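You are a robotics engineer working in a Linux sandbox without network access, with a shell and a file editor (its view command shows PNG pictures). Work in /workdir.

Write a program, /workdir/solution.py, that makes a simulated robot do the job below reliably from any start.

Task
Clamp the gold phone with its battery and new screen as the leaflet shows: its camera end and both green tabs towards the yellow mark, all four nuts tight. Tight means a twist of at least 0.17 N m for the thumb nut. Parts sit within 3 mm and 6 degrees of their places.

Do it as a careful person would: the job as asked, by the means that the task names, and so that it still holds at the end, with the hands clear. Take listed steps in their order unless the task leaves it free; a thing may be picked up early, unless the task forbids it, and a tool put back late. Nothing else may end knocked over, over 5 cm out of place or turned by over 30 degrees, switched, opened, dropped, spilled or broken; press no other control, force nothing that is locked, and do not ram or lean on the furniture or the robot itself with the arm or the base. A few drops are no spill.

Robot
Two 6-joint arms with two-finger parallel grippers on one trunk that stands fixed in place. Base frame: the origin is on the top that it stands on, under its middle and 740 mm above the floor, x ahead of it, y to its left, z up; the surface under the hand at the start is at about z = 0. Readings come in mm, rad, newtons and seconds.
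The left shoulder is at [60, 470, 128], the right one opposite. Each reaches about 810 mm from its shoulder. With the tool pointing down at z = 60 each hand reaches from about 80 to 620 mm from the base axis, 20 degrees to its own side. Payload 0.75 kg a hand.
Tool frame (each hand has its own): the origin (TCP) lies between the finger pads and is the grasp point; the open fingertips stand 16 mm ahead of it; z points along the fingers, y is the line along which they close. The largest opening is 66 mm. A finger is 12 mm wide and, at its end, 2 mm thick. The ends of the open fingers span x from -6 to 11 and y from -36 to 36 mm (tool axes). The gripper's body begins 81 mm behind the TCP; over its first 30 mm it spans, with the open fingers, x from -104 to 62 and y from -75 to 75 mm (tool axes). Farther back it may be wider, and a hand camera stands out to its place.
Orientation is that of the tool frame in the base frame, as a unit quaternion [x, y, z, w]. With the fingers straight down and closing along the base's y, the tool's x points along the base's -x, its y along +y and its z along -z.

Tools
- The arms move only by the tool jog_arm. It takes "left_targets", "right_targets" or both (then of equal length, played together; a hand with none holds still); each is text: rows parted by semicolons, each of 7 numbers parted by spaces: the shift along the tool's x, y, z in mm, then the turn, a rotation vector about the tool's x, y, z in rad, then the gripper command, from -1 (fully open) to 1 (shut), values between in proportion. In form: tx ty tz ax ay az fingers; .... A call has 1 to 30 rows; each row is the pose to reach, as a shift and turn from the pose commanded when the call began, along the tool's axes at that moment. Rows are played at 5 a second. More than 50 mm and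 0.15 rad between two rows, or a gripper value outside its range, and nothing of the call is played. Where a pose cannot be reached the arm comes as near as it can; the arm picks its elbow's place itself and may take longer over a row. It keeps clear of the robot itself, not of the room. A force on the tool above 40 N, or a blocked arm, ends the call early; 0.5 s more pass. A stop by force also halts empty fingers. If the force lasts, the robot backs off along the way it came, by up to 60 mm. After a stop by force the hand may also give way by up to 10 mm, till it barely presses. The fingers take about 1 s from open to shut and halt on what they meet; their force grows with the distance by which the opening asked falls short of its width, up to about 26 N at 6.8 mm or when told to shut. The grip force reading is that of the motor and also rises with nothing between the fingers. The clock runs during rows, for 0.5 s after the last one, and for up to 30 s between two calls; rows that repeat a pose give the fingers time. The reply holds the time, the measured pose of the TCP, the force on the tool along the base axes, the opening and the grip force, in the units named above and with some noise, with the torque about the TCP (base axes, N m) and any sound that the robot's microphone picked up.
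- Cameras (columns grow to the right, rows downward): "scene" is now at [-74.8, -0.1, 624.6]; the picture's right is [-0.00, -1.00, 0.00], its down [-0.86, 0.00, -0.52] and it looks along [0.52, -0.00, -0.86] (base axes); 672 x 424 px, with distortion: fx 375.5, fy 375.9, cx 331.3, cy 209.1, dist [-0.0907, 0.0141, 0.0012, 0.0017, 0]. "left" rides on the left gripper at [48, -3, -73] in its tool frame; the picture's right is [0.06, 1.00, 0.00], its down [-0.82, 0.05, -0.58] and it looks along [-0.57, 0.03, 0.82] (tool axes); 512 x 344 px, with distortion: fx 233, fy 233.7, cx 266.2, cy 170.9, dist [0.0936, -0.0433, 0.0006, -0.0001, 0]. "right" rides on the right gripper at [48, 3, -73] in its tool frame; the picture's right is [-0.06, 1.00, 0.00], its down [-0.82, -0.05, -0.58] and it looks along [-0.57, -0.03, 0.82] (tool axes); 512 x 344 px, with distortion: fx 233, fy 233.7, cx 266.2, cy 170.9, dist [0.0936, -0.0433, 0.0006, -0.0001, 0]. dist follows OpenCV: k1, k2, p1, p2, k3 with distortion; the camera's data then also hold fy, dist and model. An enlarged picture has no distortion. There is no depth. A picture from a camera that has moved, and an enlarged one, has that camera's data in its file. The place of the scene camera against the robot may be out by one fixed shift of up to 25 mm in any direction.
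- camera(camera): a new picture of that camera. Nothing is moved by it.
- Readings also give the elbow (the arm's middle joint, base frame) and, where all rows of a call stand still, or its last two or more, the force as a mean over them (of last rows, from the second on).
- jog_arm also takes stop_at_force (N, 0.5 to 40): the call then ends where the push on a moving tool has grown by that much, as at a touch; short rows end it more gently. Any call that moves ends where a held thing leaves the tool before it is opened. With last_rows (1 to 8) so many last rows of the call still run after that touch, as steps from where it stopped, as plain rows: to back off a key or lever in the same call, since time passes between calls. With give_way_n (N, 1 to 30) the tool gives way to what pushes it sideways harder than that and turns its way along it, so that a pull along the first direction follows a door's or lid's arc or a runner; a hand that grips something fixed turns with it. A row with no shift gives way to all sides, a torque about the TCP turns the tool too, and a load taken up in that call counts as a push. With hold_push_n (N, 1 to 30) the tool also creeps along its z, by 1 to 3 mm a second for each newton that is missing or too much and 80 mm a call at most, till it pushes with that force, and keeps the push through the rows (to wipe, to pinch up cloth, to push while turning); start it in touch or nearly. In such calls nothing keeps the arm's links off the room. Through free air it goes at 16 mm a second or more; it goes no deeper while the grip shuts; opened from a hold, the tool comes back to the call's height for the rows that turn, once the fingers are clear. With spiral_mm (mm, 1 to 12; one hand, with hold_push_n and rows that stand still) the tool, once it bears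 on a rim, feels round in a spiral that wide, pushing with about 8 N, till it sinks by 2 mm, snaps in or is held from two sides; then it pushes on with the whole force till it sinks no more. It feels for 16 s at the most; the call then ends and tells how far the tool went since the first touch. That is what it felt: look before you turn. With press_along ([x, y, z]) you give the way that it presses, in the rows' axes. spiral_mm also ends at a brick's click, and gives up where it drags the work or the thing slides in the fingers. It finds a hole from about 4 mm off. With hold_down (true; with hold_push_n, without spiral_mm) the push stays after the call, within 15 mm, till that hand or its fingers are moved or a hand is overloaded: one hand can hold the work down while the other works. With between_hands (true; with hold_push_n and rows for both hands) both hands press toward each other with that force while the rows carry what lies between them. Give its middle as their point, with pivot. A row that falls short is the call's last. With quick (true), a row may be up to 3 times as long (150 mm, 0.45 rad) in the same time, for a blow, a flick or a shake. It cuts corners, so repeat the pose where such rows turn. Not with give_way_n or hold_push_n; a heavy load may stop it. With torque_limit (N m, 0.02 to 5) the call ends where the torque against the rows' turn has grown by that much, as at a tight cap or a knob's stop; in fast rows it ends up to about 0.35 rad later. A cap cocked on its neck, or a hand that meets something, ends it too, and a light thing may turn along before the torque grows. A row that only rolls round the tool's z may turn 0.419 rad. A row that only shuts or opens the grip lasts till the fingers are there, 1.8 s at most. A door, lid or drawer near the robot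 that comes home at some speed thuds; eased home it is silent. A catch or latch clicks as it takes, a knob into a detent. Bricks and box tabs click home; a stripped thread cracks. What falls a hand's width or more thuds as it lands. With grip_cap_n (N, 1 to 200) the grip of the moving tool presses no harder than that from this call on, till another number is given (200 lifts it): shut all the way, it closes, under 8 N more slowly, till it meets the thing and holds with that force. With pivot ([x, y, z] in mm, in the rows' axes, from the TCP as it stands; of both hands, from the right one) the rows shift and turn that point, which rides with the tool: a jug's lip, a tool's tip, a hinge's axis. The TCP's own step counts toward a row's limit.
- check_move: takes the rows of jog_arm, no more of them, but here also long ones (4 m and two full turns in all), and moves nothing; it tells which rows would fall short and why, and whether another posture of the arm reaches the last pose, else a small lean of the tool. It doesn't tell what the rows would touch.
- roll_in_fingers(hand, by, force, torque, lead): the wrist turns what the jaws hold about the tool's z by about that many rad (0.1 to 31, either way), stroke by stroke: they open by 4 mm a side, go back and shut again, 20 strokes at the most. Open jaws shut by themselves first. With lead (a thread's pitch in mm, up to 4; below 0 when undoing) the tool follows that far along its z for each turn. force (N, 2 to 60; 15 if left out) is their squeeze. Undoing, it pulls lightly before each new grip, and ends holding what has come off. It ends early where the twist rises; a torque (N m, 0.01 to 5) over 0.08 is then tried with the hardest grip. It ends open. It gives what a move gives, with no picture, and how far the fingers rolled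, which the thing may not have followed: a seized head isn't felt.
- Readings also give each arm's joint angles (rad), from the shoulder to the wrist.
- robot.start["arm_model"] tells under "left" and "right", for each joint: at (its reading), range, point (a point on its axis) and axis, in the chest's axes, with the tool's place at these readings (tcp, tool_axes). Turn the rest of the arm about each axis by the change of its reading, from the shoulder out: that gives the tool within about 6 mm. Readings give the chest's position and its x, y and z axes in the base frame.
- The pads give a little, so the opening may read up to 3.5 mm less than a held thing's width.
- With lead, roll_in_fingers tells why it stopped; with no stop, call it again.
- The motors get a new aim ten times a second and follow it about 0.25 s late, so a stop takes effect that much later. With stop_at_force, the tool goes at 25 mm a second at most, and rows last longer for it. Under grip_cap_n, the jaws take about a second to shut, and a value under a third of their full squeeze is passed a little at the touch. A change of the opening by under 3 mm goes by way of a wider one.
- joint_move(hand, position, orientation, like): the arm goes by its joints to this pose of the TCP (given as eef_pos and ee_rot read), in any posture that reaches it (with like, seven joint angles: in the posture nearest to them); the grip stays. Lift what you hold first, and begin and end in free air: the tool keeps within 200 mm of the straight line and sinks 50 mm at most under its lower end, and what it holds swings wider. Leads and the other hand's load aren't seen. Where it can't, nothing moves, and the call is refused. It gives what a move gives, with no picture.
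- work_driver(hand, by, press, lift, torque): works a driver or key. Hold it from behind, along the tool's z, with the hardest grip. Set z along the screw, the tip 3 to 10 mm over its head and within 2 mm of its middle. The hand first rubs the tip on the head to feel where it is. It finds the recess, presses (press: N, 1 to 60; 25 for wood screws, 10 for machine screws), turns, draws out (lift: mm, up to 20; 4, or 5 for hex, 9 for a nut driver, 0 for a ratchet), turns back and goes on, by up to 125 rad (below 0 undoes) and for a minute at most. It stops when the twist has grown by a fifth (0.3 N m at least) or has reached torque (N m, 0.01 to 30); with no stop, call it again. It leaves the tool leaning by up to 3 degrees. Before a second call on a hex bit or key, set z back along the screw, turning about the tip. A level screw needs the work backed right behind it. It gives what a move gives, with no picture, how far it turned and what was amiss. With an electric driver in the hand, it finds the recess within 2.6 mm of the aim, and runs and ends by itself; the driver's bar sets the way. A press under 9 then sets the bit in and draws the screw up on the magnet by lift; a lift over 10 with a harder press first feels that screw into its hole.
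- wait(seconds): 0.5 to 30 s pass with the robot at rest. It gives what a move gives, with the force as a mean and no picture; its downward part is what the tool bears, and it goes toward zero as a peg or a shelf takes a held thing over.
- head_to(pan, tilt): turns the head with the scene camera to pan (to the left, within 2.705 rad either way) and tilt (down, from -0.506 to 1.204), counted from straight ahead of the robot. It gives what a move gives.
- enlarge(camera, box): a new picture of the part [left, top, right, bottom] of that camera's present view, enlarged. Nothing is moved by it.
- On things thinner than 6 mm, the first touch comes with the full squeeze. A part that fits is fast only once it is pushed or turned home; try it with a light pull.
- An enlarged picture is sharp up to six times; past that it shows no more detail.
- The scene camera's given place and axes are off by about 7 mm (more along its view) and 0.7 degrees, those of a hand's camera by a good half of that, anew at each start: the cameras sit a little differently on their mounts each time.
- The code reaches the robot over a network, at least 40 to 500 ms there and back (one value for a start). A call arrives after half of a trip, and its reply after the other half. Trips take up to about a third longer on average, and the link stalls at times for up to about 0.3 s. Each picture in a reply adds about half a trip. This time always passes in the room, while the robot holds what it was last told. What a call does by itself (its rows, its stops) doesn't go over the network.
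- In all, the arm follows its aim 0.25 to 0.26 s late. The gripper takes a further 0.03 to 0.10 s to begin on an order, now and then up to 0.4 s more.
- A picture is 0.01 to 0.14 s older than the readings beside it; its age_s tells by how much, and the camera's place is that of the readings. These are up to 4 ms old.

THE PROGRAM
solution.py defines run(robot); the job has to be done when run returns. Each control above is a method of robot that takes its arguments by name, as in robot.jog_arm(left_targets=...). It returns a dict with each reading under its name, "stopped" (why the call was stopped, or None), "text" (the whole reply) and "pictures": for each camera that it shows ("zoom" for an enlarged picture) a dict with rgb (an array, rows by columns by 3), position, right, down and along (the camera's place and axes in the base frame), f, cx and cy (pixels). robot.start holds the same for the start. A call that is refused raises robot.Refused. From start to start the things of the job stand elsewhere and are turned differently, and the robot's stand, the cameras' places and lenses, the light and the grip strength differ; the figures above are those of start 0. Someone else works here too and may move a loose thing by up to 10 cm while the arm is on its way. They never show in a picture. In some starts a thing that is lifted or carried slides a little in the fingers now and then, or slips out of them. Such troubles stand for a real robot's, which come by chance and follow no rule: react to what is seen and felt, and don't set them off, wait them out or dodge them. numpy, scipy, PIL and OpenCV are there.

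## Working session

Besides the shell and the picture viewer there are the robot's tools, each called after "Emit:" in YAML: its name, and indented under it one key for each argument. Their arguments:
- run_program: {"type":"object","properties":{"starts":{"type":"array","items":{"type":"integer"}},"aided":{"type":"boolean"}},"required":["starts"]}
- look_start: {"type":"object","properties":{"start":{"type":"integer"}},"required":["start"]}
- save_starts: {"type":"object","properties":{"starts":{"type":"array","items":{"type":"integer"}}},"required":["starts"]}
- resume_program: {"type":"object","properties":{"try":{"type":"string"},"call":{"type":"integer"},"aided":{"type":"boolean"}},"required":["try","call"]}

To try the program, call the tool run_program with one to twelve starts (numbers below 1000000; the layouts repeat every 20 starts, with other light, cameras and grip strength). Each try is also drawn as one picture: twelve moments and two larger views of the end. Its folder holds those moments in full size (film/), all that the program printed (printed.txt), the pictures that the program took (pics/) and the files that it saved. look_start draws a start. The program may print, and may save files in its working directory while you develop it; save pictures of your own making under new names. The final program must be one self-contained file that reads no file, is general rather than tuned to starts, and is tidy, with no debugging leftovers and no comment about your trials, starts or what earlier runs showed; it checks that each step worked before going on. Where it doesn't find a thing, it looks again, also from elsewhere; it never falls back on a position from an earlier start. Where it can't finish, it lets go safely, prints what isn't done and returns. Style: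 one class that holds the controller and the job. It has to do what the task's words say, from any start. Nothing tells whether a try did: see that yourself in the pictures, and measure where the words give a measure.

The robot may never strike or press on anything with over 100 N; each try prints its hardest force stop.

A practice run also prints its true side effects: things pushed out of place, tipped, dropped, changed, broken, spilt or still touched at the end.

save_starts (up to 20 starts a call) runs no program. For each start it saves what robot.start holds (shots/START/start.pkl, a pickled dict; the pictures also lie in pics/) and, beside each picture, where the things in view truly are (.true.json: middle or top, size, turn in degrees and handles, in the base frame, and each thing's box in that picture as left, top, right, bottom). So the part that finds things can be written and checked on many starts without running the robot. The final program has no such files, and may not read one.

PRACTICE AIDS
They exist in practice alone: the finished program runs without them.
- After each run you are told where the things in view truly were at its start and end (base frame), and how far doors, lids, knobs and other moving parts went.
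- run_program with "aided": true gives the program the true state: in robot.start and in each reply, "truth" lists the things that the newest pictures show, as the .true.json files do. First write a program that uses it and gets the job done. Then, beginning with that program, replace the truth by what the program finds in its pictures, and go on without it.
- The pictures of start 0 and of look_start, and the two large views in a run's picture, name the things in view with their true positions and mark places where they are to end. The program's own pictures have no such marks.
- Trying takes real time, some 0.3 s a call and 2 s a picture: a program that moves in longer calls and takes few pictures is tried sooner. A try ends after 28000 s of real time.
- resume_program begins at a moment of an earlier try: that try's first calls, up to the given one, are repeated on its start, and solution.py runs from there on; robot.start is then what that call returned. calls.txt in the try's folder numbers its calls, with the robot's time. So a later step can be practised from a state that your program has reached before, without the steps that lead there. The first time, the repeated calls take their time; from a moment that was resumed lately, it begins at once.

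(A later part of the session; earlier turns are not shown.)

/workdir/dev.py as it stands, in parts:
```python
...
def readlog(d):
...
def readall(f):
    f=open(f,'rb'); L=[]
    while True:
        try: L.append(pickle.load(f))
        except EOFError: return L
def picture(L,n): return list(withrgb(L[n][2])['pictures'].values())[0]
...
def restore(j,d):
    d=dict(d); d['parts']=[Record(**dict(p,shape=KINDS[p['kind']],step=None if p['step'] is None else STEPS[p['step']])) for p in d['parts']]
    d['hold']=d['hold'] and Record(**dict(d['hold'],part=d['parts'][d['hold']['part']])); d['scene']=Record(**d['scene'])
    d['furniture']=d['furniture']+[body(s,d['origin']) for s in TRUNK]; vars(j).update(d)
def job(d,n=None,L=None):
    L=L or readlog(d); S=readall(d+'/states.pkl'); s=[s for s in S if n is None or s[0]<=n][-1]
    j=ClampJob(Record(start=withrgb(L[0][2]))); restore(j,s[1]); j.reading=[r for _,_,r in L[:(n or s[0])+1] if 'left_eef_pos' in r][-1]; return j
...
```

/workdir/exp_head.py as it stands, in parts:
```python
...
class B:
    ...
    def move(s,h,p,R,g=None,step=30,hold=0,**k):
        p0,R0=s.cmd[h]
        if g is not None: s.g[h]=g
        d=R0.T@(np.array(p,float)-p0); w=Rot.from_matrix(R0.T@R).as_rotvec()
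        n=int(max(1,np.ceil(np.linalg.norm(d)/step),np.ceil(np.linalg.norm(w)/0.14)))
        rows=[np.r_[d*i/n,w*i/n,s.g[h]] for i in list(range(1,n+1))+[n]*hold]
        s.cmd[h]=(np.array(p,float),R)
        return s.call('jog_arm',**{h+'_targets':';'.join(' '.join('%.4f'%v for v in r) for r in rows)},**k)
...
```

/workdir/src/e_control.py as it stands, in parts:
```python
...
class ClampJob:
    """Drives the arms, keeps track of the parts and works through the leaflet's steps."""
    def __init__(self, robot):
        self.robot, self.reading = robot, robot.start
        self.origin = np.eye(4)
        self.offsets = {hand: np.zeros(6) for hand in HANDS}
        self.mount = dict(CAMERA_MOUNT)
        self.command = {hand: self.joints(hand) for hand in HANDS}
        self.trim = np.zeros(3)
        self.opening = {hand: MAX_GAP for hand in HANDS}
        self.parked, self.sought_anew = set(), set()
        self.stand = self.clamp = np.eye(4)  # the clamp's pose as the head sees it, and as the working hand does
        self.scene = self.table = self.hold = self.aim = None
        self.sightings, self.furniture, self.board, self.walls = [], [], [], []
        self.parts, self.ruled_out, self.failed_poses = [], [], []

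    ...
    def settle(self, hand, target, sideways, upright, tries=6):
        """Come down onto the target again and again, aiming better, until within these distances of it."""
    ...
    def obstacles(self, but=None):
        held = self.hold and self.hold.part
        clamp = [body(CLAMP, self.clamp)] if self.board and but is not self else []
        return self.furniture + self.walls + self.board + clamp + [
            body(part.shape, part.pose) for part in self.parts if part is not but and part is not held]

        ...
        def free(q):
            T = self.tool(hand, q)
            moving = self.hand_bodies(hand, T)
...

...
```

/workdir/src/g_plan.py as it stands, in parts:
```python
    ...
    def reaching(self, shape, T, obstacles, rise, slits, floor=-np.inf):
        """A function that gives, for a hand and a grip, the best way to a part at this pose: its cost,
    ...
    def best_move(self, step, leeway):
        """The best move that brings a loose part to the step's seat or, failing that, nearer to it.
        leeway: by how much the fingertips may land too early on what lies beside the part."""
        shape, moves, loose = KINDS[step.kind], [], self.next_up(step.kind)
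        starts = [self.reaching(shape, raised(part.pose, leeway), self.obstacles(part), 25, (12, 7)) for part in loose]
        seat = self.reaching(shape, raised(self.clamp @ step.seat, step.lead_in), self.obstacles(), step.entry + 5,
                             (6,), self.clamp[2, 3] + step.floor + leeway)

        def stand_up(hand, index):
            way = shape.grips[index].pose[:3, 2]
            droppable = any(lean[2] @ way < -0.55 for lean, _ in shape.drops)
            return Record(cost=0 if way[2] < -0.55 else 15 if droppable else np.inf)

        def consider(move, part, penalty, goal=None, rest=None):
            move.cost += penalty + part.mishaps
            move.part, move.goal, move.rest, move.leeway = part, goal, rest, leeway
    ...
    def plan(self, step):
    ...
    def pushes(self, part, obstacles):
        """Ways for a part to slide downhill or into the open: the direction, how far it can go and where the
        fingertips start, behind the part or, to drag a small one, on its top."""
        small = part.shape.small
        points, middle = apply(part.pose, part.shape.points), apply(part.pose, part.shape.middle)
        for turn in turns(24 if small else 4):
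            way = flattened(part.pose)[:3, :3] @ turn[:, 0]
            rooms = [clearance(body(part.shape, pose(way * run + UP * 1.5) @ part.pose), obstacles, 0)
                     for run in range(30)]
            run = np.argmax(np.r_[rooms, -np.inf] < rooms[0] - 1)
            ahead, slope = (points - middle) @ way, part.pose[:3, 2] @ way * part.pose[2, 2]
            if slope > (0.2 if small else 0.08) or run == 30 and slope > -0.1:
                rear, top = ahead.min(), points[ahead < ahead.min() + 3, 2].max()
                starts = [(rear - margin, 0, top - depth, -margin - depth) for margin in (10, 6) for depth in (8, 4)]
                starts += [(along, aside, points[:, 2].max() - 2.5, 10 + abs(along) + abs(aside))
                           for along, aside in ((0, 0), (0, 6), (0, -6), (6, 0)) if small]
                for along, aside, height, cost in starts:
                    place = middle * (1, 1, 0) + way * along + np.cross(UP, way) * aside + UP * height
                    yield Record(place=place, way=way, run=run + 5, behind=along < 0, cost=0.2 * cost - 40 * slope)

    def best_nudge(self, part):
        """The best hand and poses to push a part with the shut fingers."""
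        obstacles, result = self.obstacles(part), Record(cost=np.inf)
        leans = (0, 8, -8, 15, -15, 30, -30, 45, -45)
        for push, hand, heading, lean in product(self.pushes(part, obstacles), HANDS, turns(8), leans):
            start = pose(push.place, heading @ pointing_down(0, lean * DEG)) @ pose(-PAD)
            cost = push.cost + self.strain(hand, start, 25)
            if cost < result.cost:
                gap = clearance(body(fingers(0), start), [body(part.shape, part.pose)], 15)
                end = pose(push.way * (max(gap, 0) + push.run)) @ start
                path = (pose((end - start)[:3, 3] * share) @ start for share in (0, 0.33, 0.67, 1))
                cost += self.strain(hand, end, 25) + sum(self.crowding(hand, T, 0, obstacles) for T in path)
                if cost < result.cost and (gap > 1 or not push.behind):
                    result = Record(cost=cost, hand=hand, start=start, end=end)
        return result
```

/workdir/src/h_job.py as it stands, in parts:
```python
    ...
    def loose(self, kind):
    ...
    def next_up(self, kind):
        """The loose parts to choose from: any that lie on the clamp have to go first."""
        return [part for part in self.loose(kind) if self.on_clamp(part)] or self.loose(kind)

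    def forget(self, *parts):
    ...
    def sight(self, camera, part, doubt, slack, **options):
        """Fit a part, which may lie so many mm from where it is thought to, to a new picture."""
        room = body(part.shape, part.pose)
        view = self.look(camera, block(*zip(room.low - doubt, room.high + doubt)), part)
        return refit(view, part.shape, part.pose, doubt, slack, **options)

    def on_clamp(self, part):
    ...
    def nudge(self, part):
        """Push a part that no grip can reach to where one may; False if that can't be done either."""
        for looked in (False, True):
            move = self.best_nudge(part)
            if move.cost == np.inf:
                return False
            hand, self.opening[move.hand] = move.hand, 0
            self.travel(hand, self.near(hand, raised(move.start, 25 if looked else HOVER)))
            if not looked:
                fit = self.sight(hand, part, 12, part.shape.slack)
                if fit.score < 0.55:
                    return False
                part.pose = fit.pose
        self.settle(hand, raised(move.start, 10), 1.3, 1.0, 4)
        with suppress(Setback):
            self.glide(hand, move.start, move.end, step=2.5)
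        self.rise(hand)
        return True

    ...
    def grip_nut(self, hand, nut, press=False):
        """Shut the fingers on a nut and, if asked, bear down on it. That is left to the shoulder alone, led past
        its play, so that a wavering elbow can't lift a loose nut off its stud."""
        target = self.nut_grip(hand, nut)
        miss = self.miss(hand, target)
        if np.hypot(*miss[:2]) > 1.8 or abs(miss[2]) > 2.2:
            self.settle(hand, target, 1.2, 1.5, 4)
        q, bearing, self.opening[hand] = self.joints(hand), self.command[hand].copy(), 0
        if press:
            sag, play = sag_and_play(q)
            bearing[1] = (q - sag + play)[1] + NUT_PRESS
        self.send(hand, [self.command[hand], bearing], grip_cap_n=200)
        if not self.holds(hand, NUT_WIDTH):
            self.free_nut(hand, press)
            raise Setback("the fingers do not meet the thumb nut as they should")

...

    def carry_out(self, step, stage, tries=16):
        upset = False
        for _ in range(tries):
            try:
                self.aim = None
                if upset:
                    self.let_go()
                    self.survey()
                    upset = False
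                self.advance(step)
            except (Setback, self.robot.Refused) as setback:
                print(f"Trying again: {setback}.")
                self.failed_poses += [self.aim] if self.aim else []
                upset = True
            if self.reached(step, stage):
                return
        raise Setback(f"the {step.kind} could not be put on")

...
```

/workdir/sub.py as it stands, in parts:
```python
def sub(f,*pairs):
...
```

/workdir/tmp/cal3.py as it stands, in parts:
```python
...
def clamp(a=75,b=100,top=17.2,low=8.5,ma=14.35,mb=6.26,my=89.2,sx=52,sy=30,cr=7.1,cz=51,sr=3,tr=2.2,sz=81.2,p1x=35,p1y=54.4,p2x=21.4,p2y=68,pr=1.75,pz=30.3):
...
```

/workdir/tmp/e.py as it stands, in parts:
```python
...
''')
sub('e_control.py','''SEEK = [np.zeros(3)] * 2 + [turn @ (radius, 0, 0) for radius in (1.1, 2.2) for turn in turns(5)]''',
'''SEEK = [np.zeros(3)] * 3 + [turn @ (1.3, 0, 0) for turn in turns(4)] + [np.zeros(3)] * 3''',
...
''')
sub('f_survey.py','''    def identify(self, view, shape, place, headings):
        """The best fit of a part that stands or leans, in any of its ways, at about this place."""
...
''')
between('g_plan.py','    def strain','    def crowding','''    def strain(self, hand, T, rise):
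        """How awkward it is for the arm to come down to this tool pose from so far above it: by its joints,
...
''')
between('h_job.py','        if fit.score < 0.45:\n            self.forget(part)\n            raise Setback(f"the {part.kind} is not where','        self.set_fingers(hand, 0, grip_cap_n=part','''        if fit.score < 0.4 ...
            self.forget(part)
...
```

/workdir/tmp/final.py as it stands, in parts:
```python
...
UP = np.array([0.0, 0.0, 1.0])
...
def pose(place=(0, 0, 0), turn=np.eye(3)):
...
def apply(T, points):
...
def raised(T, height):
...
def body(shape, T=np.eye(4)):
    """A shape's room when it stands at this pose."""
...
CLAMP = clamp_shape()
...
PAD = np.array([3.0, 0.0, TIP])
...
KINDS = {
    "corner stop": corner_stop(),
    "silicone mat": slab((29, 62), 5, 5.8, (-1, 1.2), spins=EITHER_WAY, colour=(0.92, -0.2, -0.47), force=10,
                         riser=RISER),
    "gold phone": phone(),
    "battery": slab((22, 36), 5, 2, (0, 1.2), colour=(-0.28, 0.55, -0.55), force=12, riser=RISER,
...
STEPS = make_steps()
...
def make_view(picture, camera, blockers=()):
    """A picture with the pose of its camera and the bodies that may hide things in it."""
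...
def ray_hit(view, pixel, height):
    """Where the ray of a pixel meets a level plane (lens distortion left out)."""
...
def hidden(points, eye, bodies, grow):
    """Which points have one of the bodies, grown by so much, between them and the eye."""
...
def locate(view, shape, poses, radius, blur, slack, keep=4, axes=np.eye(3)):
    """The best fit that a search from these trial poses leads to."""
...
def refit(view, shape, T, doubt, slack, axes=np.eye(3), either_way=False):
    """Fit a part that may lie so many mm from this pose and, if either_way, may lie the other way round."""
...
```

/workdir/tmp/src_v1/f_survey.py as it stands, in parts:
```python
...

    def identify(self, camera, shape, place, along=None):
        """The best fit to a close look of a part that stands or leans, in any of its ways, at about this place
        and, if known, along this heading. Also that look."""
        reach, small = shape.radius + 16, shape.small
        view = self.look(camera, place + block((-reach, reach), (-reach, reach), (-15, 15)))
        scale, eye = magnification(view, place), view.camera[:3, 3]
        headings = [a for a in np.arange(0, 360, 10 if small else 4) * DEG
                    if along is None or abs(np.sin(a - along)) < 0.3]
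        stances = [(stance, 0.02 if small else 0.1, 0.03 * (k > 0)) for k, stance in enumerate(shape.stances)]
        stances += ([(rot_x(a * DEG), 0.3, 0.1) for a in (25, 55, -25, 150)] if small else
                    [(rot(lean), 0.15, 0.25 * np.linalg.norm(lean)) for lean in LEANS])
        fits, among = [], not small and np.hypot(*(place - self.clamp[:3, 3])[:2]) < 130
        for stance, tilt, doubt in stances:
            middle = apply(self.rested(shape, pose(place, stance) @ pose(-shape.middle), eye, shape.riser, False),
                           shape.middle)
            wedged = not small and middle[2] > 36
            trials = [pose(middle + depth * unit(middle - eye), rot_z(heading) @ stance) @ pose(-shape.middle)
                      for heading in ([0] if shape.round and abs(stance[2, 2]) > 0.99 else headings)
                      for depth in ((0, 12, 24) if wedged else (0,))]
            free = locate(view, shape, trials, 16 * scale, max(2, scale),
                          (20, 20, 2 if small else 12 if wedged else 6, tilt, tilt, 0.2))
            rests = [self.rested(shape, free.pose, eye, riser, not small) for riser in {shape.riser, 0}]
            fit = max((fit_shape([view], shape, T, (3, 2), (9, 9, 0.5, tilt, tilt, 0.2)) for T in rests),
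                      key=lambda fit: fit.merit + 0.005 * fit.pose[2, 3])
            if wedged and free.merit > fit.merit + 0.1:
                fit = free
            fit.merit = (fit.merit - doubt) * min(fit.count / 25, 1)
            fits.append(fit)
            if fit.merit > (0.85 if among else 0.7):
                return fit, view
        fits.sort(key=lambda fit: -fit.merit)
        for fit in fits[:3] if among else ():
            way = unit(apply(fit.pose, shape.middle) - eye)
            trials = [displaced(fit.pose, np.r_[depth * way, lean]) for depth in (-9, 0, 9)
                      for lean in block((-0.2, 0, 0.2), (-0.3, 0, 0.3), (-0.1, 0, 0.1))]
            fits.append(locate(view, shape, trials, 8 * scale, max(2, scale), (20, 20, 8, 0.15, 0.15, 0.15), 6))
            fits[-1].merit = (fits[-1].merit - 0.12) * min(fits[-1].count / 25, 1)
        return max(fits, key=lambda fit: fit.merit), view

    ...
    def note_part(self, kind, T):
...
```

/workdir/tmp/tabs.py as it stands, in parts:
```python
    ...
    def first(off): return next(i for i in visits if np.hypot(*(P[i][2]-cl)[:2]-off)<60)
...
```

```bash
cd /workdir && python3 - <<'E'
from sub import sub
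sub('h_job.py',
'''        """The loose parts to choose from: any that lie on the clamp have to go first."""
        return [part for part in self.loose(kind) if self.on_clamp(part)] or self.loose(kind)
''',
'''        """The loose parts to choose from: one that lies on the clamp has to go first."""
        return [part for part in self.loose(kind) if self.on_clamp(part)][:1] or self.loose(kind)
''',
'''        return refit(view, part.shape, part.pose, doubt, slack, **options)
''',
'''        fit = refit(view, part.shape, part.pose, doubt, slack, **options)
        fit.score *= not self.sunken(part.shape, fit.pose)
        return fit
''',
'''        self.settle(hand, raised(move.start, 10), 1.3, 1.0, 4)
''',
'''        self.pushed.append((apply(part.pose, part.shape.middle), move.way))
        self.settle(hand, raised(move.start, 10), 1.3, 1.0, 4)
''',
'''            self.settle(hand, target, 1.2, 1.5, 4)
''',
'''            self.settle(hand, target, 1.2, 1.5, 8)
''',
'''stage, tries=16)''','''stage, tries=24)''')
sub('g_plan.py',
'''        seat = self.reaching(shape, raised(self.clamp @ step.seat, step.lead_in), self.obstacles(), step.entry + 5,
                             (6,), self.clamp[2, 3] + step.floor + leeway)
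''',
'''        seat = self.reaching(shape, raised(self.clamp @ step.seat, step.lead_in), self.obstacles(*loose[:1]),
                             step.entry + 5, (6,), self.clamp[2, 3] + step.floor + leeway)
''',
'''        """Ways for a part to slide downhill or into the open: the direction, how far it can go and where the
        fingertips start, behind the part or, to drag a small one, on its top."""
''',
'''        """Ways for a part to slide downhill or into the open: the direction, how far it can go and where the
        fingertips start, behind the part or, to drag a small one, on its top. A way that was in vain costs more."""
''',
'''            if slope > (0.2 if small else 0.08) or run == 30 and slope > -0.1:
''',
'''            repeats = sum(np.linalg.norm(spot - middle) < 8 and other @ way > 0.8 for spot, other in self.pushed)
            if slope > (0.2 if small else 0.04) or run == 30 and slope > -0.1:
''',
'''                    yield Record(place=place, way=way, run=run + 5, behind=along < 0, cost=0.2 * cost - 40 * slope)
''',
'''                    yield Record(place=place, way=way, run=run + 5, behind=along < 0,
                                 cost=0.2 * cost - 40 * slope + 6 * repeats)
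''',
'''hand=hand, start=start, end=end)''','''hand=hand, start=start, end=end, way=push.way)''')
sub('f_survey.py',
'''    def identify(self, camera''',
'''    def sunken(self, shape, T):
        """Whether a pose puts a large part's middle below the top of what is in the clamp, where it can't be."""
        stack = [body(CLAMP, self.clamp)] + [body(part.shape, part.pose) for part in self.parts if part.step]
        middle = apply(raised(T, 2), shape.middle)
        return not shape.small and hidden(middle[None], middle + UP * 100, stack, 0)[0]

    def identify(self, camera''',
'''        fits, among = [], not small''',
'''
        def rated(fit, doubt):
            fit.merit = (fit.merit - doubt) * min(fit.count / 25, 1) * (not self.sunken(shape, fit.pose))
            return fit

        fits, among = [], not small''',
'''            if wedged and free.merit > fit.merit + 0.1:
                fit = free
            fit.merit = (fit.merit - doubt) * min(fit.count / 25, 1)
            fits.append(fit)
''',
'''            if wedged and free.merit > fit.merit + 0.1 and not self.sunken(shape, free.pose):
                fit = free
            fits.append(rated(fit, doubt))
''',
'''            fits.append(locate(view, shape, trials, 8 * scale, max(2, scale), (20, 20, 8, 0.15, 0.15, 0.15), 6))
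            fits[-1].merit = (fits[-1].merit - 0.12) * min(fits[-1].count / 25, 1)
''',
'''            better = locate(view, shape, trials, 8 * scale, max(2, scale), (20, 20, 8, 0.15, 0.15, 0.15), 6)
            fits.append(rated(better, 0.12))
''')
sub('e_control.py','''self.parts, self.ruled_out, self.failed_poses = [], [], []''','''self.parts, self.ruled_out, self.failed_poses, self.pushed = [], [], [], []''')
E
cat > tmp/r5.py <<'E'
from dev import *
from multiprocessing import Pool
def one(d):
    if not os.path.exists(d+'/fits.pkl'): return 0,[]
    S=readall(d+'/states.pkl'); L=readlog(d); out=[]; c=0; j=ClampJob(Record(start=L[0][2])); last=None
    for n,kind,T0,T,cam,tool,gap,held,score in readall(d+'/fits.pkl'):
        s=[s for s in S if s[0]<=n]
        if KINDS[kind].small or not s: continue
        if s[-1] is not last: restore(j,s[-1][1]); last=s[-1]
        c+=1
        if j.sunken(KINDS[kind],T): out.append((d[5:],n,kind,round(float(score),2),held,apply(T,KINDS[kind].middle).round(1).tolist()))
    return c,out
ds=sorted(glob.glob('runs/02[6-9]_start*')+glob.glob('runs/03[034]_start*'))
R=Pool(8).map(one,ds); print(sum(r[0] for r in R))
for r in R:
    for o in r[1]: print(o)
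E
python3 -m tmp.r5; cat > tmp/r6.py <<'E'
from dev import *
d='runs/034_start136'; L=readlog(d); sh=KINDS['new screen']
for n in (294,306,321,341,351,361):
    j=job(d,n,L); part=j.loose('new screen')[0]; j.forget(part)
    v=make_view(picture(L,n),j.scene.camera,j.obstacles()); j.look=lambda *a,**k:v
    f,_=j.identify('scene',sh,ray_hit(v,v.size/2,15),np.pi/2*0 if 0 else None)
    j.note_part('new screen',f.pose); m=j.plan(STEPS[7]); 
    print(n,round(f.merit,2),apply(f.pose,sh.middle),f.pose[:3,2],m and (round(m.cost,1),m.hand,m.goal is None,m.leeway))
part=j.parts[-1]
for k in range(3):
    m=j.best_nudge(part); print(m.cost,m.way,apply(m.start,PAD),apply(m.end,PAD)); j.pushed.append((apply(part.pose,sh.middle),m.way))
E
python3 -m tmp.r6
```

```text
3319
('026_start44', 267, 'new screen', 0.98, False, [1.3, -0.6, 31.2])
('026_start44', 288, 'foam pad', 0.92, False, [0.4, 0.5, 40.7])
('026_start44', 307, 'pressure plate', 0.74, False, [0.9, -0.8, 57.9])
('026_start44', 330, 'cross bar', 0.75, False, [-0.1, -30.5, 57.2])
('026_start44', 371, 'cross bar', 0.85, False, [1.0, 30.7, 57.9])
('026_start45', 259, 'silicone mat', 0.86, False, [0.2, -0.7, 22.9])
('026_start45', 343, 'foam pad', 0.93, False, [1.2, -0.5, 41.2])
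('026_start45', 365, 'pressure plate', 0.82, False, [0.7, -0.7, 58.0])
('026_start45', 389, 'cross bar', 0.78, False, [-0.4, -31.1, 57.0])
('026_start45', 466, 'cross bar', 0.93, False, [0.1, 29.7, 59.5])
('026_start46', 206, 'silicone mat', 0.88, False, [-0.7, 0.5, 22.4])
('026_start46', 338, 'foam pad', 0.91, False, [-0.6, -0.6, 40.5])
('026_start46', 358, 'pressure plate', 0.82, False, [0.4, -0.5, 57.5])
('026_start46', 383, 'cross bar', 0.88, False, [0.6, -29.5, 58.1])
('026_start46', 421, 'cross bar', 0.89, False, [-0.8, 29.4, 59.5])
('026_start49', 206, 'silicone mat', 0.88, False, [-0.1, 0.5, 22.7])
('026_start49', 260, 'battery', 0.93, False, [-0.2, -12.2, 30.4])
('026_start49', 303, 'foam pad', 0.91, False, [0.9, -0.6, 40.7])
('026_start49', 321, 'pressure plate', 0.91, False, [0.4, -0.6, 57.4])
('026_start49', 341, 'cross bar', 0.78, False, [-1.0, -30.8, 57.7])
('026_start49', 381, 'cross bar', 0.91, False, [0.2, 29.9, 58.9])
('026_start50', 205, 'silicone mat', 0.87, False, [-0.1, 0.0, 22.9])
('026_start50', 246, 'battery', 0.89, False, [-0.4, -12.6, 30.0])
('026_start50', 291, 'foam pad', 0.9, False, [-0.3, -0.4, 40.5])
('026_start50', 313, 'pressure plate', 0.9, False, [0.2, -0.9, 57.7])
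('026_start50', 346, 'cross bar', 0.77, False, [-0.8, -30.3, 58.1])
('026_start50', 387, 'cross bar', 0.88, False, [-1.1, 29.3, 59.2])
('026_start52', 219, 'silicone mat', 0.88, False, [-0.3, -0.5, 22.8])
('026_start52', 306, 'foam pad', 0.91, False, [0.5, -0.1, 40.5])
('026_start52', 325, 'pressure plate', 0.85, False, [0.5, -1.4, 57.7])
('026_start52', 355, 'cross bar', 0.83, False, [0.3, -29.8, 58.4])
('026_start52', 395, 'cross bar', 0.91, False, [0.3, 29.8, 59.5])
('026_start53', 202, 'silicone mat', 0.82, False, [-0.2, 0.1, 22.6])
('026_start53', 303, 'foam pad', 0.9, False, [-0.2, 0.2, 40.6])
('026_start53', 322, 'pressure plate', 0.88, False, [1.0, -0.9, 57.6])
('026_start53', 346, 'cross bar', 0.78, False, [-0.8, -29.4, 56.8])
('026_start53', 373, 'cross bar', 0.84, False, [0.5, 29.9, 58.4])
('026_start55', 183, 'silicone mat', 0.85, False, [0.1, -0.2, 22.7])
('026_start55', 266, 'foam pad', 0.93, False, [-0.4, -0.0, 40.5])
('026_start55', 286, 'pressure plate', 0.9, False, [-0.7, -0.4, 57.7])
('026_start55', 311, 'cross bar', 0.75, False, [-0.8, -30.4, 57.4])
('026_start55', 349, 'cross bar', 0.9, False, [-0.6, 29.7, 59.3])
('026_start57', 207, 'silicone mat', 0.87, False, [0.7, 0.4, 22.9])
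('026_start57', 299, 'foam pad', 0.94, False, [0.3, -0.5, 40.6])
('026_start57', 318, 'pressure plate', 0.85, False, [0.1, 0.5, 58.8])
('026_start57', 341, 'cross bar', 0.91, False, [0.4, -28.0, 58.9])
('026_start57', 372, 'cross bar', 0.88, False, [-0.3, 29.8, 58.3])
('026_start58', 230, 'silicone mat', 0.86, False, [-0.7, 0.3, 22.6])
('026_start58', 328, 'foam pad', 0.94, False, [0.1, 1.0, 40.2])
('026_start58', 350, 'pressure plate', 0.91, False, [1.1, -0.5, 57.4])
('026_start58', 372, 'cross bar', 0.83, False, [-0.3, -30.6, 57.3])
('026_start58', 396, 'cross bar', 0.81, False, [0.3, 29.8, 58.5])
('026_start59', 237, 'silicone mat', 0.84, False, [0.4, -0.1, 22.4])
('026_start59', 329, 'foam pad', 0.92, False, [0.3, -0.7, 40.2])
('026_start59', 351, 'pressure plate', 0.88, False, [0.3, -0.9, 57.6])
('026_start59', 377, 'cross bar', 0.87, False, [-1.1, -30.7, 57.5])
('026_start59', 400, 'cross bar', 0.81, False, [-1.2, 29.2, 57.2])
('027_start60', 255, 'silicone mat', 0.9, False, [0.0, -0.4, 23.1])
('027_start60', 388, 'foam pad', 0.85, False, [3.5, -11.2, 31.9])
('027_start62', 240, 'battery', 0.18, False, [26.3, -7.8, 25.3])
('027_start65', 275, 'battery', 0.62, False, [7.2, 38.5, 29.6])
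('027_start65', 279, 'battery', 0.66, False, [-4.3, 42.6, 29.4])
('027_start65', 407, 'new screen', 0.55, False, [-51.0, -33.4, 16.8])
('027_start66', 346, 'new screen', 0.63, False, [-46.7, -26.1, 13.1])
('027_start66', 348, 'new screen', 0.47, False, [-43.1, -23.5, 16.5])
('027_start67', 200, 'silicone mat', 0.88, False, [-1.0, 0.2, 22.0])
('027_start68', 194, 'silicone mat', 0.86, False, [-0.3, 0.5, 22.6])
('027_start68', 305, 'new screen', 0.66, False, [45.1, -6.7, 16.0])
('027_start70', 212, 'silicone mat', 0.9, False, [-0.5, -0.0, 22.7])
('028_start72', 291, 'silicone mat', 0.86, False, [0.1, -0.3, 22.4])
('028_start73', 419, 'battery', 0.86, False, [0.3, -11.8, 30.2])
('028_start73', 460, 'foam pad', 0.88, False, [-0.5, 0.4, 40.3])
('028_start73', 491, 'pressure plate', 0.9, False, [0.5, 0.3, 57.8])
('028_start73', 535, 'cross bar', 0.83, False, [-0.5, -31.1, 56.9])
('028_start74', 204, 'silicone mat', 0.88, False, [-0.2, -0.5, 22.5])
('028_start74', 267, 'battery', 0.91, False, [-0.1, -13.3, 30.0])
('028_start74', 315, 'foam pad', 0.95, False, [-0.0, 0.3, 40.7])
('028_start74', 335, 'pressure plate', 0.86, False, [0.6, 0.0, 58.1])
('028_start74', 358, 'cross bar', 0.9, False, [-0.3, -29.9, 57.6])
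('028_start74', 381, 'cross bar', 0.84, False, [-0.2, 30.4, 58.1])
('028_start75', 301, 'foam pad', 0.94, False, [0.3, -0.1, 40.5])
('028_start75', 338, 'pressure plate', 0.84, False, [0.9, -0.9, 57.3])
('028_start75', 362, 'cross bar', 0.77, False, [-0.8, -29.6, 58.2])
('028_start75', 401, 'cross bar', 0.85, False, [0.3, 29.5, 58.5])
('028_start76', 246, 'silicone mat', 0.93, False, [-0.3, -0.0, 22.4])
('028_start77', 229, 'silicone mat', 0.84, False, [-0.3, 0.2, 22.7])
('028_start78', 266, 'silicone mat', 0.85, False, [-0.8, -0.1, 22.6])
('028_start78', 304, 'battery', 0.94, False, [-0.1, -11.8, 30.5])
('028_start78', 360, 'foam pad', 0.95, False, [1.0, -0.3, 40.4])
('028_start78', 381, 'pressure plate', 0.9, False, [0.7, -1.0, 57.7])
('028_start78', 408, 'cross bar', 0.93, False, [-0.0, -29.4, 57.8])
('028_start78', 449, 'cross bar', 0.82, False, [0.2, 29.8, 58.5])
('028_start79', 270, 'silicone mat', 0.87, False, [0.1, 0.8, 23.0])
('028_start79', 365, 'gold phone', 0.34, False, [-16.2, 20.2, 22.8])
('028_start79', 432, 'gold phone', 0.6, False, [-1.0, 19.0, 7.0])
('028_start80', 313, 'foam pad', 0.89, False, [-0.4, 0.2, 40.9])
('028_start80', 329, 'pressure plate', 0.91, False, [-1.0, 0.2, 58.2])
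('028_start80', 352, 'cross bar', 0.8, False, [-1.7, -30.6, 56.5])
('028_start80', 391, 'cross bar', 0.86, False, [-1.8, 31.0, 59.2])
('028_start81', 221, 'silicone mat', 0.87, False, [-1.1, 0.4, 22.0])
('028_start81', 268, 'battery', 0.91, False, [-0.7, -12.3, 30.3])
('028_start81', 364, 'foam pad', 0.91, False, [-0.8, 0.8, 39.9])
('028_start81', 379, 'pressure plate', 0.89, False, [-0.7, 0.3, 58.2])
('028_start81', 420, 'cross bar', 0.81, False, [-0.1, -28.8, 57.3])
('028_start81', 458, 'cross bar', 0.86, False, [-0.8, 30.6, 57.7])
('028_start82', 439, 'foam pad', 0.96, False, [0.9, -0.3, 40.8])
('028_start82', 493, 'pressure plate', 0.86, False, [-0.3, -0.9, 58.2])
('028_start82', 526, 'cross bar', 0.9, False, [0.4, -29.7, 58.8])
('028_start82', 549, 'cross bar', 0.91, False, [0.8, 30.6, 58.8])
('028_start83', 203, 'silicone mat', 0.96, False, [0.4, -0.7, 22.5])
('028_start83', 297, 'foam pad', 0.88, False, [-0.3, 0.3, 40.2])
('028_start83', 315, 'pressure plate', 0.83, False, [0.1, 0.0, 58.9])
('028_start83', 339, 'cross bar', 0.78, False, [-0.1, -29.9, 57.9])
('028_start83', 362, 'cross bar', 0.83, False, [0.5, 31.0, 58.0])
('029_start84', 209, 'silicone mat', 0.87, False, [0.1, -0.4, 22.5])
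('029_start84', 287, 'foam pad', 0.94, False, [0.2, 0.2, 40.0])
('029_start84', 305, 'pressure plate', 0.79, False, [-0.8, 1.0, 57.6])
('029_start84', 330, 'cross bar', 0.8, False, [-0.7, -30.5, 58.4])
('029_start84', 391, 'cross bar', 0.89, False, [-0.7, 30.8, 57.6])
('029_start85', 171, 'silicone mat', 0.9, False, [-0.4, -0.1, 22.8])
('029_start85', 280, 'foam pad', 0.94, False, [0.8, -0.5, 40.5])
('029_start85', 300, 'pressure plate', 0.85, False, [1.0, -0.2, 58.1])
('029_start85', 326, 'cross bar', 0.81, False, [-0.6, -30.2, 57.9])
('029_start85', 365, 'cross bar', 0.89, False, [-0.4, 29.6, 58.4])
('029_start86', 287, 'foam pad', 0.92, False, [-0.1, -0.2, 40.4])
('029_start86', 309, 'pressure plate', 0.82, False, [-0.0, 0.6, 57.8])
('029_start86', 335, 'cross bar', 0.75, False, [-0.3, -30.8, 57.0])
('029_start86', 381, 'cross bar', 0.87, False, [-1.1, 30.8, 59.0])
('029_start87', 338, 'foam pad', 0.92, False, [-0.5, -0.3, 40.4])
('029_start87', 358, 'pressure plate', 0.81, False, [0.9, -0.6, 57.6])
('029_start87', 384, 'cross bar', 0.91, False, [1.4, -29.2, 58.7])
('029_start87', 424, 'cross bar', 0.9, False, [0.7, 29.1, 58.3])
('029_start88', 189, 'silicone mat', 0.85, False, [-0.6, 0.6, 22.5])
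('029_start88', 311, 'foam pad', 0.91, False, [0.1, 0.3, 40.3])
('029_start88', 331, 'pressure plate', 0.89, False, [0.8, -0.3, 57.4])
('029_start88', 355, 'cross bar', 0.94, False, [-1.0, -30.7, 57.4])
('029_start88', 378, 'cross bar', 0.84, False, [-0.0, 30.5, 58.4])
('029_start89', 216, 'silicone mat', 0.87, False, [-0.4, 0.4, 22.8])
('029_start89', 260, 'battery', 0.93, False, [0.3, -12.5, 30.4])
('029_start89', 301, 'foam pad', 0.89, False, [-0.5, -0.6, 40.3])
('029_start89', 319, 'pressure plate', 0.83, False, [-0.4, 0.7, 57.3])
('029_start89', 342, 'cross bar', 0.82, False, [0.2, -29.9, 57.9])
('029_start89', 387, 'cross bar', 0.79, False, [-0.3, 30.9, 58.0])
('029_start90', 205, 'silicone mat', 0.89, False, [-0.2, 0.2, 22.6])
('029_start90', 285, 'foam pad', 0.96, False, [0.1, -0.1, 40.4])
('029_start90', 305, 'pressure plate', 0.88, False, [0.6, -0.0, 58.1])
('029_start90', 330, 'cross bar', 0.88, False, [0.8, -29.1, 58.5])
('029_start90', 372, 'cross bar', 0.86, False, [-0.4, 30.3, 58.4])
('029_start91', 200, 'silicone mat', 0.91, False, [-0.6, 0.5, 22.5])
('029_start91', 294, 'foam pad', 0.94, False, [0.6, 0.6, 40.2])
('029_start91', 314, 'pressure plate', 0.87, False, [0.4, -1.1, 58.1])
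('029_start91', 342, 'cross bar', 0.79, False, [-1.4, -30.3, 57.7])
('029_start91', 381, 'cross bar', 0.91, False, [-0.5, 29.8, 59.0])
('029_start92', 289, 'battery', 0.87, False, [0.5, -13.0, 30.3])
('029_start92', 332, 'foam pad', 0.89, False, [-0.3, -0.1, 40.8])
('029_start92', 353, 'pressure plate', 0.86, False, [0.8, -0.6, 58.0])
('029_start92', 383, 'cross bar', 0.81, False, [-1.7, -30.0, 58.0])
('029_start92', 424, 'cross bar', 0.81, False, [-0.4, 30.3, 58.5])
('029_start93', 213, 'silicone mat', 0.86, False, [0.1, 0.1, 22.9])
('029_start93', 265, 'battery', 0.88, False, [1.3, -12.4, 30.3])
('029_start93', 310, 'foam pad', 0.92, False, [0.4, 0.8, 40.8])
('029_start93', 329, 'pressure plate', 0.88, False, [0.9, -0.3, 57.9])
('029_start93', 359, 'cross bar', 0.76, False, [-0.3, -29.1, 56.5])
('029_start93', 456, 'cross bar', 0.81, False, [-0.4, 30.3, 58.1])
('029_start94', 192, 'silicone mat', 0.86, False, [0.2, 0.3, 23.0])
('029_start94', 303, 'foam pad', 0.9, False, [-0.1, 0.3, 40.6])
('029_start94', 325, 'pressure plate', 0.84, False, [0.8, -0.7, 56.8])
('029_start94', 351, 'cross bar', 0.88, False, [-0.3, -28.7, 57.7])
('029_start94', 374, 'cross bar', 0.86, False, [0.7, 32.0, 58.6])
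('029_start95', 230, 'silicone mat', 0.85, False, [-0.6, -0.2, 22.8])
('029_start95', 294, 'new screen', 0.97, False, [1.6, -0.3, 30.9])
('029_start95', 316, 'foam pad', 0.93, False, [0.4, -0.3, 40.6])
('029_start95', 336, 'pressure plate', 0.85, False, [-0.1, -0.9, 58.0])
('029_start95', 362, 'cross bar', 0.79, False, [-0.9, -29.7, 57.8])
('029_start95', 405, 'cross bar', 0.82, False, [0.1, 28.9, 58.3])
('030_start100', 205, 'silicone mat', 0.89, False, [-0.6, 0.2, 22.9])
('030_start100', 294, 'foam pad', 0.9, False, [-0.4, 0.3, 40.5])
('030_start100', 314, 'pressure plate', 0.81, False, [0.6, -0.0, 58.3])
('030_start100', 338, 'cross bar', 0.79, False, [-0.2, -30.5, 58.1])
('030_start100', 400, 'cross bar', 0.89, False, [-1.5, 30.4, 58.8])
('030_start101', 348, 'foam pad', 0.86, False, [0.9, -0.5, 40.1])
('030_start101', 367, 'pressure plate', 0.83, False, [0.9, 0.0, 57.3])
('030_start101', 393, 'cross bar', 0.8, False, [-1.1, -29.9, 55.3])
('030_start101', 434, 'cross bar', 0.84, False, [-1.4, 29.6, 58.7])
('030_start102', 203, 'silicone mat', 0.86, False, [0.3, -0.5, 22.9])
('030_start102', 262, 'battery', 0.93, False, [0.2, -12.3, 30.6])
('030_start102', 315, 'foam pad', 0.91, False, [-0.5, -0.3, 40.4])
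('030_start102', 334, 'pressure plate', 0.86, False, [-0.4, -1.1, 58.1])
('030_start102', 358, 'cross bar', 0.93, False, [-0.9, -30.2, 59.7])
('030_start102', 381, 'cross bar', 0.88, False, [0.1, 30.8, 58.6])
('030_start103', 182, 'silicone mat', 0.85, False, [-0.5, -0.6, 22.8])
('030_start103', 273, 'foam pad', 0.95, False, [-0.2, 0.4, 40.6])
('030_start103', 292, 'pressure plate', 0.84, False, [0.4, -0.7, 58.4])
('030_start103', 316, 'cross bar', 0.89, False, [-0.2, -29.2, 58.5])
('030_start103', 341, 'cross bar', 0.87, False, [0.1, 30.3, 58.1])
('030_start104', 212, 'silicone mat', 0.87, False, [-0.5, 0.5, 22.9])
('030_start104', 304, 'foam pad', 0.91, False, [0.4, -0.4, 40.7])
('030_start104', 323, 'pressure plate', 0.86, False, [0.7, -0.4, 57.8])
('030_start104', 359, 'cross bar', 0.82, False, [-0.0, -29.6, 56.4])
('030_start104', 399, 'cross bar', 0.92, False, [0.4, 30.1, 58.5])
('030_start105', 179, 'silicone mat', 0.86, False, [-0.3, -0.1, 22.7])
('030_start105', 267, 'foam pad', 0.94, False, [0.7, 0.2, 40.3])
('030_start105', 288, 'pressure plate', 0.83, False, [0.9, -0.8, 57.7])
('030_start105', 310, 'cross bar', 0.81, False, [0.4, -29.7, 57.5])
('030_start105', 348, 'cross bar', 0.92, False, [-0.6, 29.4, 58.7])
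('030_start106', 204, 'silicone mat', 0.83, False, [-0.8, 0.5, 22.4])
('030_start106', 291, 'foam pad', 0.92, False, [-0.6, 0.3, 40.0])
('030_start106', 311, 'pressure plate', 0.78, False, [0.2, 0.1, 56.8])
('030_start106', 346, 'cross bar', 0.9, False, [-0.9, -29.3, 56.8])
('030_start106', 391, 'cross bar', 0.93, False, [-1.5, 30.1, 59.1])
('030_start107', 205, 'silicone mat', 0.87, False, [-0.4, 0.4, 22.4])
('030_start107', 242, 'battery', 0.9, False, [0.4, -11.7, 30.1])
('030_start107', 287, 'foam pad', 0.9, False, [-0.2, -0.1, 39.9])
('030_start107', 307, 'pressure plate', 0.84, False, [0.0, 0.7, 57.6])
('030_start107', 331, 'cross bar', 0.9, False, [1.3, -28.9, 58.3])
('030_start107', 374, 'cross bar', 0.86, False, [-0.1, 30.0, 57.9])
('030_start96', 213, 'silicone mat', 0.88, False, [-0.6, 0.5, 22.7])
('030_start96', 254, 'battery', 0.87, False, [-0.3, -13.3, 30.2])
('030_start96', 297, 'foam pad', 0.92, False, [0.5, 0.2, 40.5])
('030_start96', 319, 'pressure plate', 0.88, False, [-0.2, -0.9, 57.9])
('030_start96', 346, 'cross bar', 0.92, False, [-0.1, -29.4, 58.4])
('030_start96', 386, 'cross bar', 0.83, False, [-0.4, 30.0, 57.1])
('030_start97', 235, 'silicone mat', 0.9, False, [-0.5, -0.3, 22.8])
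('030_start97', 322, 'foam pad', 0.93, False, [0.7, 0.1, 40.4])
('030_start97', 343, 'pressure plate', 0.83, False, [0.9, -0.5, 58.1])
('030_start97', 368, 'cross bar', 0.91, False, [0.1, -29.7, 57.3])
('030_start97', 390, 'cross bar', 0.88, False, [1.0, 30.3, 58.4])
('030_start98', 216, 'silicone mat', 0.91, False, [1.0, -0.6, 22.7])
('030_start98', 306, 'foam pad', 0.95, False, [0.4, -0.1, 40.8])
('030_start98', 325, 'pressure plate', 0.92, False, [1.0, -0.7, 58.0])
('030_start98', 354, 'cross bar', 0.94, False, [-2.3, -29.9, 55.1])
('030_start98', 387, 'cross bar', 0.79, False, [0.3, 30.0, 57.7])
('030_start99', 215, 'silicone mat', 0.85, False, [-0.3, 0.6, 23.0])
('030_start99', 308, 'foam pad', 0.89, False, [0.5, 0.4, 41.8])
('030_start99', 329, 'pressure plate', 0.84, False, [0.3, -1.4, 57.8])
('030_start99', 354, 'cross bar', 0.89, False, [-0.6, -30.6, 56.6])
('030_start99', 382, 'cross bar', 0.8, False, [-0.0, 30.2, 57.9])
('033_start127', 197, 'silicone mat', 0.87, False, [0.0, -0.5, 22.2])
('033_start127', 306, 'foam pad', 0.92, False, [-0.5, 0.3, 40.3])
('033_start127', 330, 'pressure plate', 0.87, False, [-0.0, -0.5, 57.9])
('033_start127', 353, 'cross bar', 0.91, False, [0.3, -30.2, 58.3])
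('033_start127', 391, 'cross bar', 0.89, False, [0.1, 30.2, 58.2])
('033_start129', 208, 'silicone mat', 0.86, False, [-0.2, 0.1, 22.4])
('033_start129', 249, 'battery', 0.88, False, [-0.1, -12.1, 30.9])
('033_start129', 291, 'foam pad', 0.86, False, [0.1, 0.4, 40.3])
('033_start129', 310, 'pressure plate', 0.84, False, [0.2, -0.4, 59.6])
('033_start129', 332, 'cross bar', 0.79, False, [0.1, -30.7, 57.4])
('033_start129', 377, 'cross bar', 0.94, False, [-1.0, 29.8, 58.9])
('034_start127', 205, 'silicone mat', 0.86, False, [-0.3, 0.3, 22.5])
('034_start127', 243, 'battery', 0.88, False, [0.2, -11.7, 30.5])
('034_start127', 289, 'foam pad', 0.95, False, [-0.2, -0.2, 40.2])
('034_start127', 312, 'pressure plate', 0.86, False, [0.9, -0.6, 57.7])
('034_start127', 336, 'cross bar', 0.92, False, [-0.1, -30.3, 58.1])
('034_start127', 376, 'cross bar', 0.92, False, [0.3, 30.2, 58.2])
('034_start129', 213, 'silicone mat', 0.89, False, [-0.1, 0.0, 22.5])
('034_start129', 289, 'battery', 0.85, False, [-0.0, -11.2, 30.4])
('034_start129', 335, 'foam pad', 0.86, False, [-0.8, 0.6, 40.3])
('034_start129', 356, 'pressure plate', 0.82, False, [-0.2, 0.5, 57.6])
('034_start129', 381, 'cross bar', 0.83, False, [-0.7, -30.4, 57.7])
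('034_start129', 427, 'cross bar', 0.83, False, [-1.8, 29.2, 59.5])
('034_start132', 217, 'silicone mat', 0.84, False, [0.3, -0.4, 22.8])
('034_start132', 323, 'foam pad', 0.92, False, [0.2, 0.5, 40.4])
('034_start132', 345, 'pressure plate', 0.9, False, [0.2, -0.7, 57.9])
('034_start132', 374, 'cross bar', 0.81, False, [-0.7, -30.3, 57.7])
('034_start132', 418, 'cross bar', 0.91, False, [-1.0, 29.1, 59.6])
('034_start133', 210, 'silicone mat', 0.88, False, [-0.6, 0.2, 22.8])
('034_start133', 293, 'foam pad', 0.93, False, [0.0, -0.4, 40.7])
('034_start133', 312, 'pressure plate', 0.93, False, [0.6, 0.8, 57.5])
('034_start133', 338, 'cross bar', 0.79, False, [-0.4, -30.4, 57.4])
('034_start133', 364, 'cross bar', 0.83, False, [-0.5, 30.6, 58.8])
('034_start134', 191, 'silicone mat', 0.88, False, [-0.1, 0.2, 22.3])
('034_start134', 290, 'foam pad', 0.93, False, [-0.0, -0.6, 40.6])
('034_start134', 309, 'pressure plate', 0.85, False, [0.7, 0.1, 57.3])
('034_start134', 335, 'cross bar', 0.86, False, [-0.6, -30.3, 57.9])
('034_start134', 362, 'cross bar', 0.83, False, [0.3, 31.1, 58.1])
('034_start135', 206, 'silicone mat', 0.86, False, [-0.8, 0.2, 22.4])
('034_start135', 312, 'foam pad', 0.95, False, [0.3, -0.9, 40.4])
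('034_start135', 332, 'pressure plate', 0.89, False, [0.7, -0.5, 57.5])
('034_start135', 366, 'cross bar', 0.81, False, [-0.1, -30.1, 57.7])
('034_start135', 415, 'cross bar', 0.88, False, [-0.4, 29.4, 59.1])
('034_start136', 216, 'silicone mat', 0.92, False, [0.1, 0.1, 22.4])
('034_start136', 323, 'new screen', 0.77, False, [-2.3, -1.4, 29.7])
('034_start136', 343, 'new screen', 0.76, False, [-2.5, -1.2, 29.6])
('034_start136', 345, 'new screen', 0.9, False, [-3.5, -9.6, 22.2])
('034_start136', 353, 'new screen', 0.76, False, [-2.9, -0.4, 29.0])
('034_start136', 355, 'new screen', 0.92, False, [-4.0, -6.7, 21.0])
('034_start136', 363, 'new screen', 0.69, False, [-3.3, -1.1, 29.6])
('034_start136', 365, 'new screen', 0.84, False, [-2.2, -0.9, 29.4])
('034_start137', 211, 'silicone mat', 0.84, False, [0.8, -0.6, 22.6])
('034_start137', 251, 'battery', 0.91, False, [0.2, -12.3, 30.7])
('034_start137', 296, 'foam pad', 0.91, False, [0.4, -0.2, 40.5])
('034_start137', 319, 'pressure plate', 0.81, False, [0.2, 1.4, 57.1])
('034_start137', 343, 'cross bar', 0.87, False, [-0.2, -30.3, 58.5])
('034_start137', 384, 'cross bar', 0.95, False, [0.2, 30.5, 58.5])
('034_start138', 209, 'silicone mat', 0.88, False, [0.8, -0.8, 22.2])
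('034_start138', 293, 'foam pad', 0.93, False, [0.5, 0.1, 40.0])
('034_start138', 312, 'pressure plate', 0.87, False, [0.3, -1.0, 57.6])
('034_start138', 339, 'cross bar', 0.89, False, [-1.2, -29.2, 54.9])
('034_start138', 364, 'cross bar', 0.84, False, [-0.5, 29.8, 57.9])
('034_start139', 209, 'silicone mat', 0.86, False, [-0.2, 1.0, 22.2])
('034_start139', 304, 'foam pad', 0.88, False, [0.3, 1.5, 39.6])
('034_start139', 332, 'pressure plate', 0.88, False, [0.9, 0.9, 57.1])
('034_start139', 357, 'cross bar', 0.87, False, [-0.2, -29.0, 57.3])
('034_start139', 386, 'cross bar', 0.79, False, [0.3, 30.2, 57.7])
('034_start140', 190, 'silicone mat', 0.88, False, [-0.3, -0.2, 23.0])
('034_start140', 279, 'foam pad', 0.94, False, [0.4, -0.6, 40.6])
('034_start140', 301, 'pressure plate', 0.87, False, [0.0, -0.9, 58.2])
('034_start140', 326, 'cross bar', 0.74, False, [-0.3, -30.7, 57.1])
('034_start140', 366, 'cross bar', 0.81, False, [-0.3, 31.2, 58.1])
('034_start141', 229, 'silicone mat', 0.86, False, [-1.5, 0.7, 21.8])
('034_start141', 293, 'battery', 0.92, False, [0.8, -10.5, 28.3])
('034_start141', 336, 'foam pad', 0.91, False, [-1.3, 0.7, 39.7])
('034_start141', 357, 'pressure plate', 0.79, False, [-0.5, -0.2, 56.3])
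('034_start141', 389, 'cross bar', 0.77, False, [-1.0, -30.3, 57.7])
('034_start141', 427, 'cross bar', 0.88, False, [-1.0, 30.6, 57.9])
294 0.98 [-7.1   0.29 44.47] [ 0.06 -0.09  0.99] (np.float64(0.5), 'left', True, 0)
306 0.98 [-7.1   0.29 44.47] [ 0.06 -0.09  0.99] (np.float64(0.5), 'left', True, 0)
321 1.11 [-5.31  0.6  44.63] [ 0.09 -0.1   0.99] (np.float64(0.5), 'left', True, 0)
341 1.11 [-5.31  0.6  44.63] [ 0.09 -0.1   0.99] (np.float64(0.5), 'left', True, 0)
351 1.11 [-5.3   0.6  44.62] [ 0.09 -0.1   0.99] (np.float64(0.5), 'left', True, 0)
361 1.11 [-5.3   0.6  44.61] [ 0.09 -0.1   0.99] (np.float64(0.5), 'left', True, 0)
-6.859320399702725 [ 0.09 -1.    0.  ] [-11.59  71.9   50.36] [-10.46  59.1   50.36]
-6.601937308970383 [1.   0.09 0.  ] [-44.52  -2.86  46.31] [-30.57  -1.63  46.31]
-0.8593203997027251 [ 0.09 -1.    0.  ] [-11.59  71.9   50.36] [-10.46  59.1   50.36]
```

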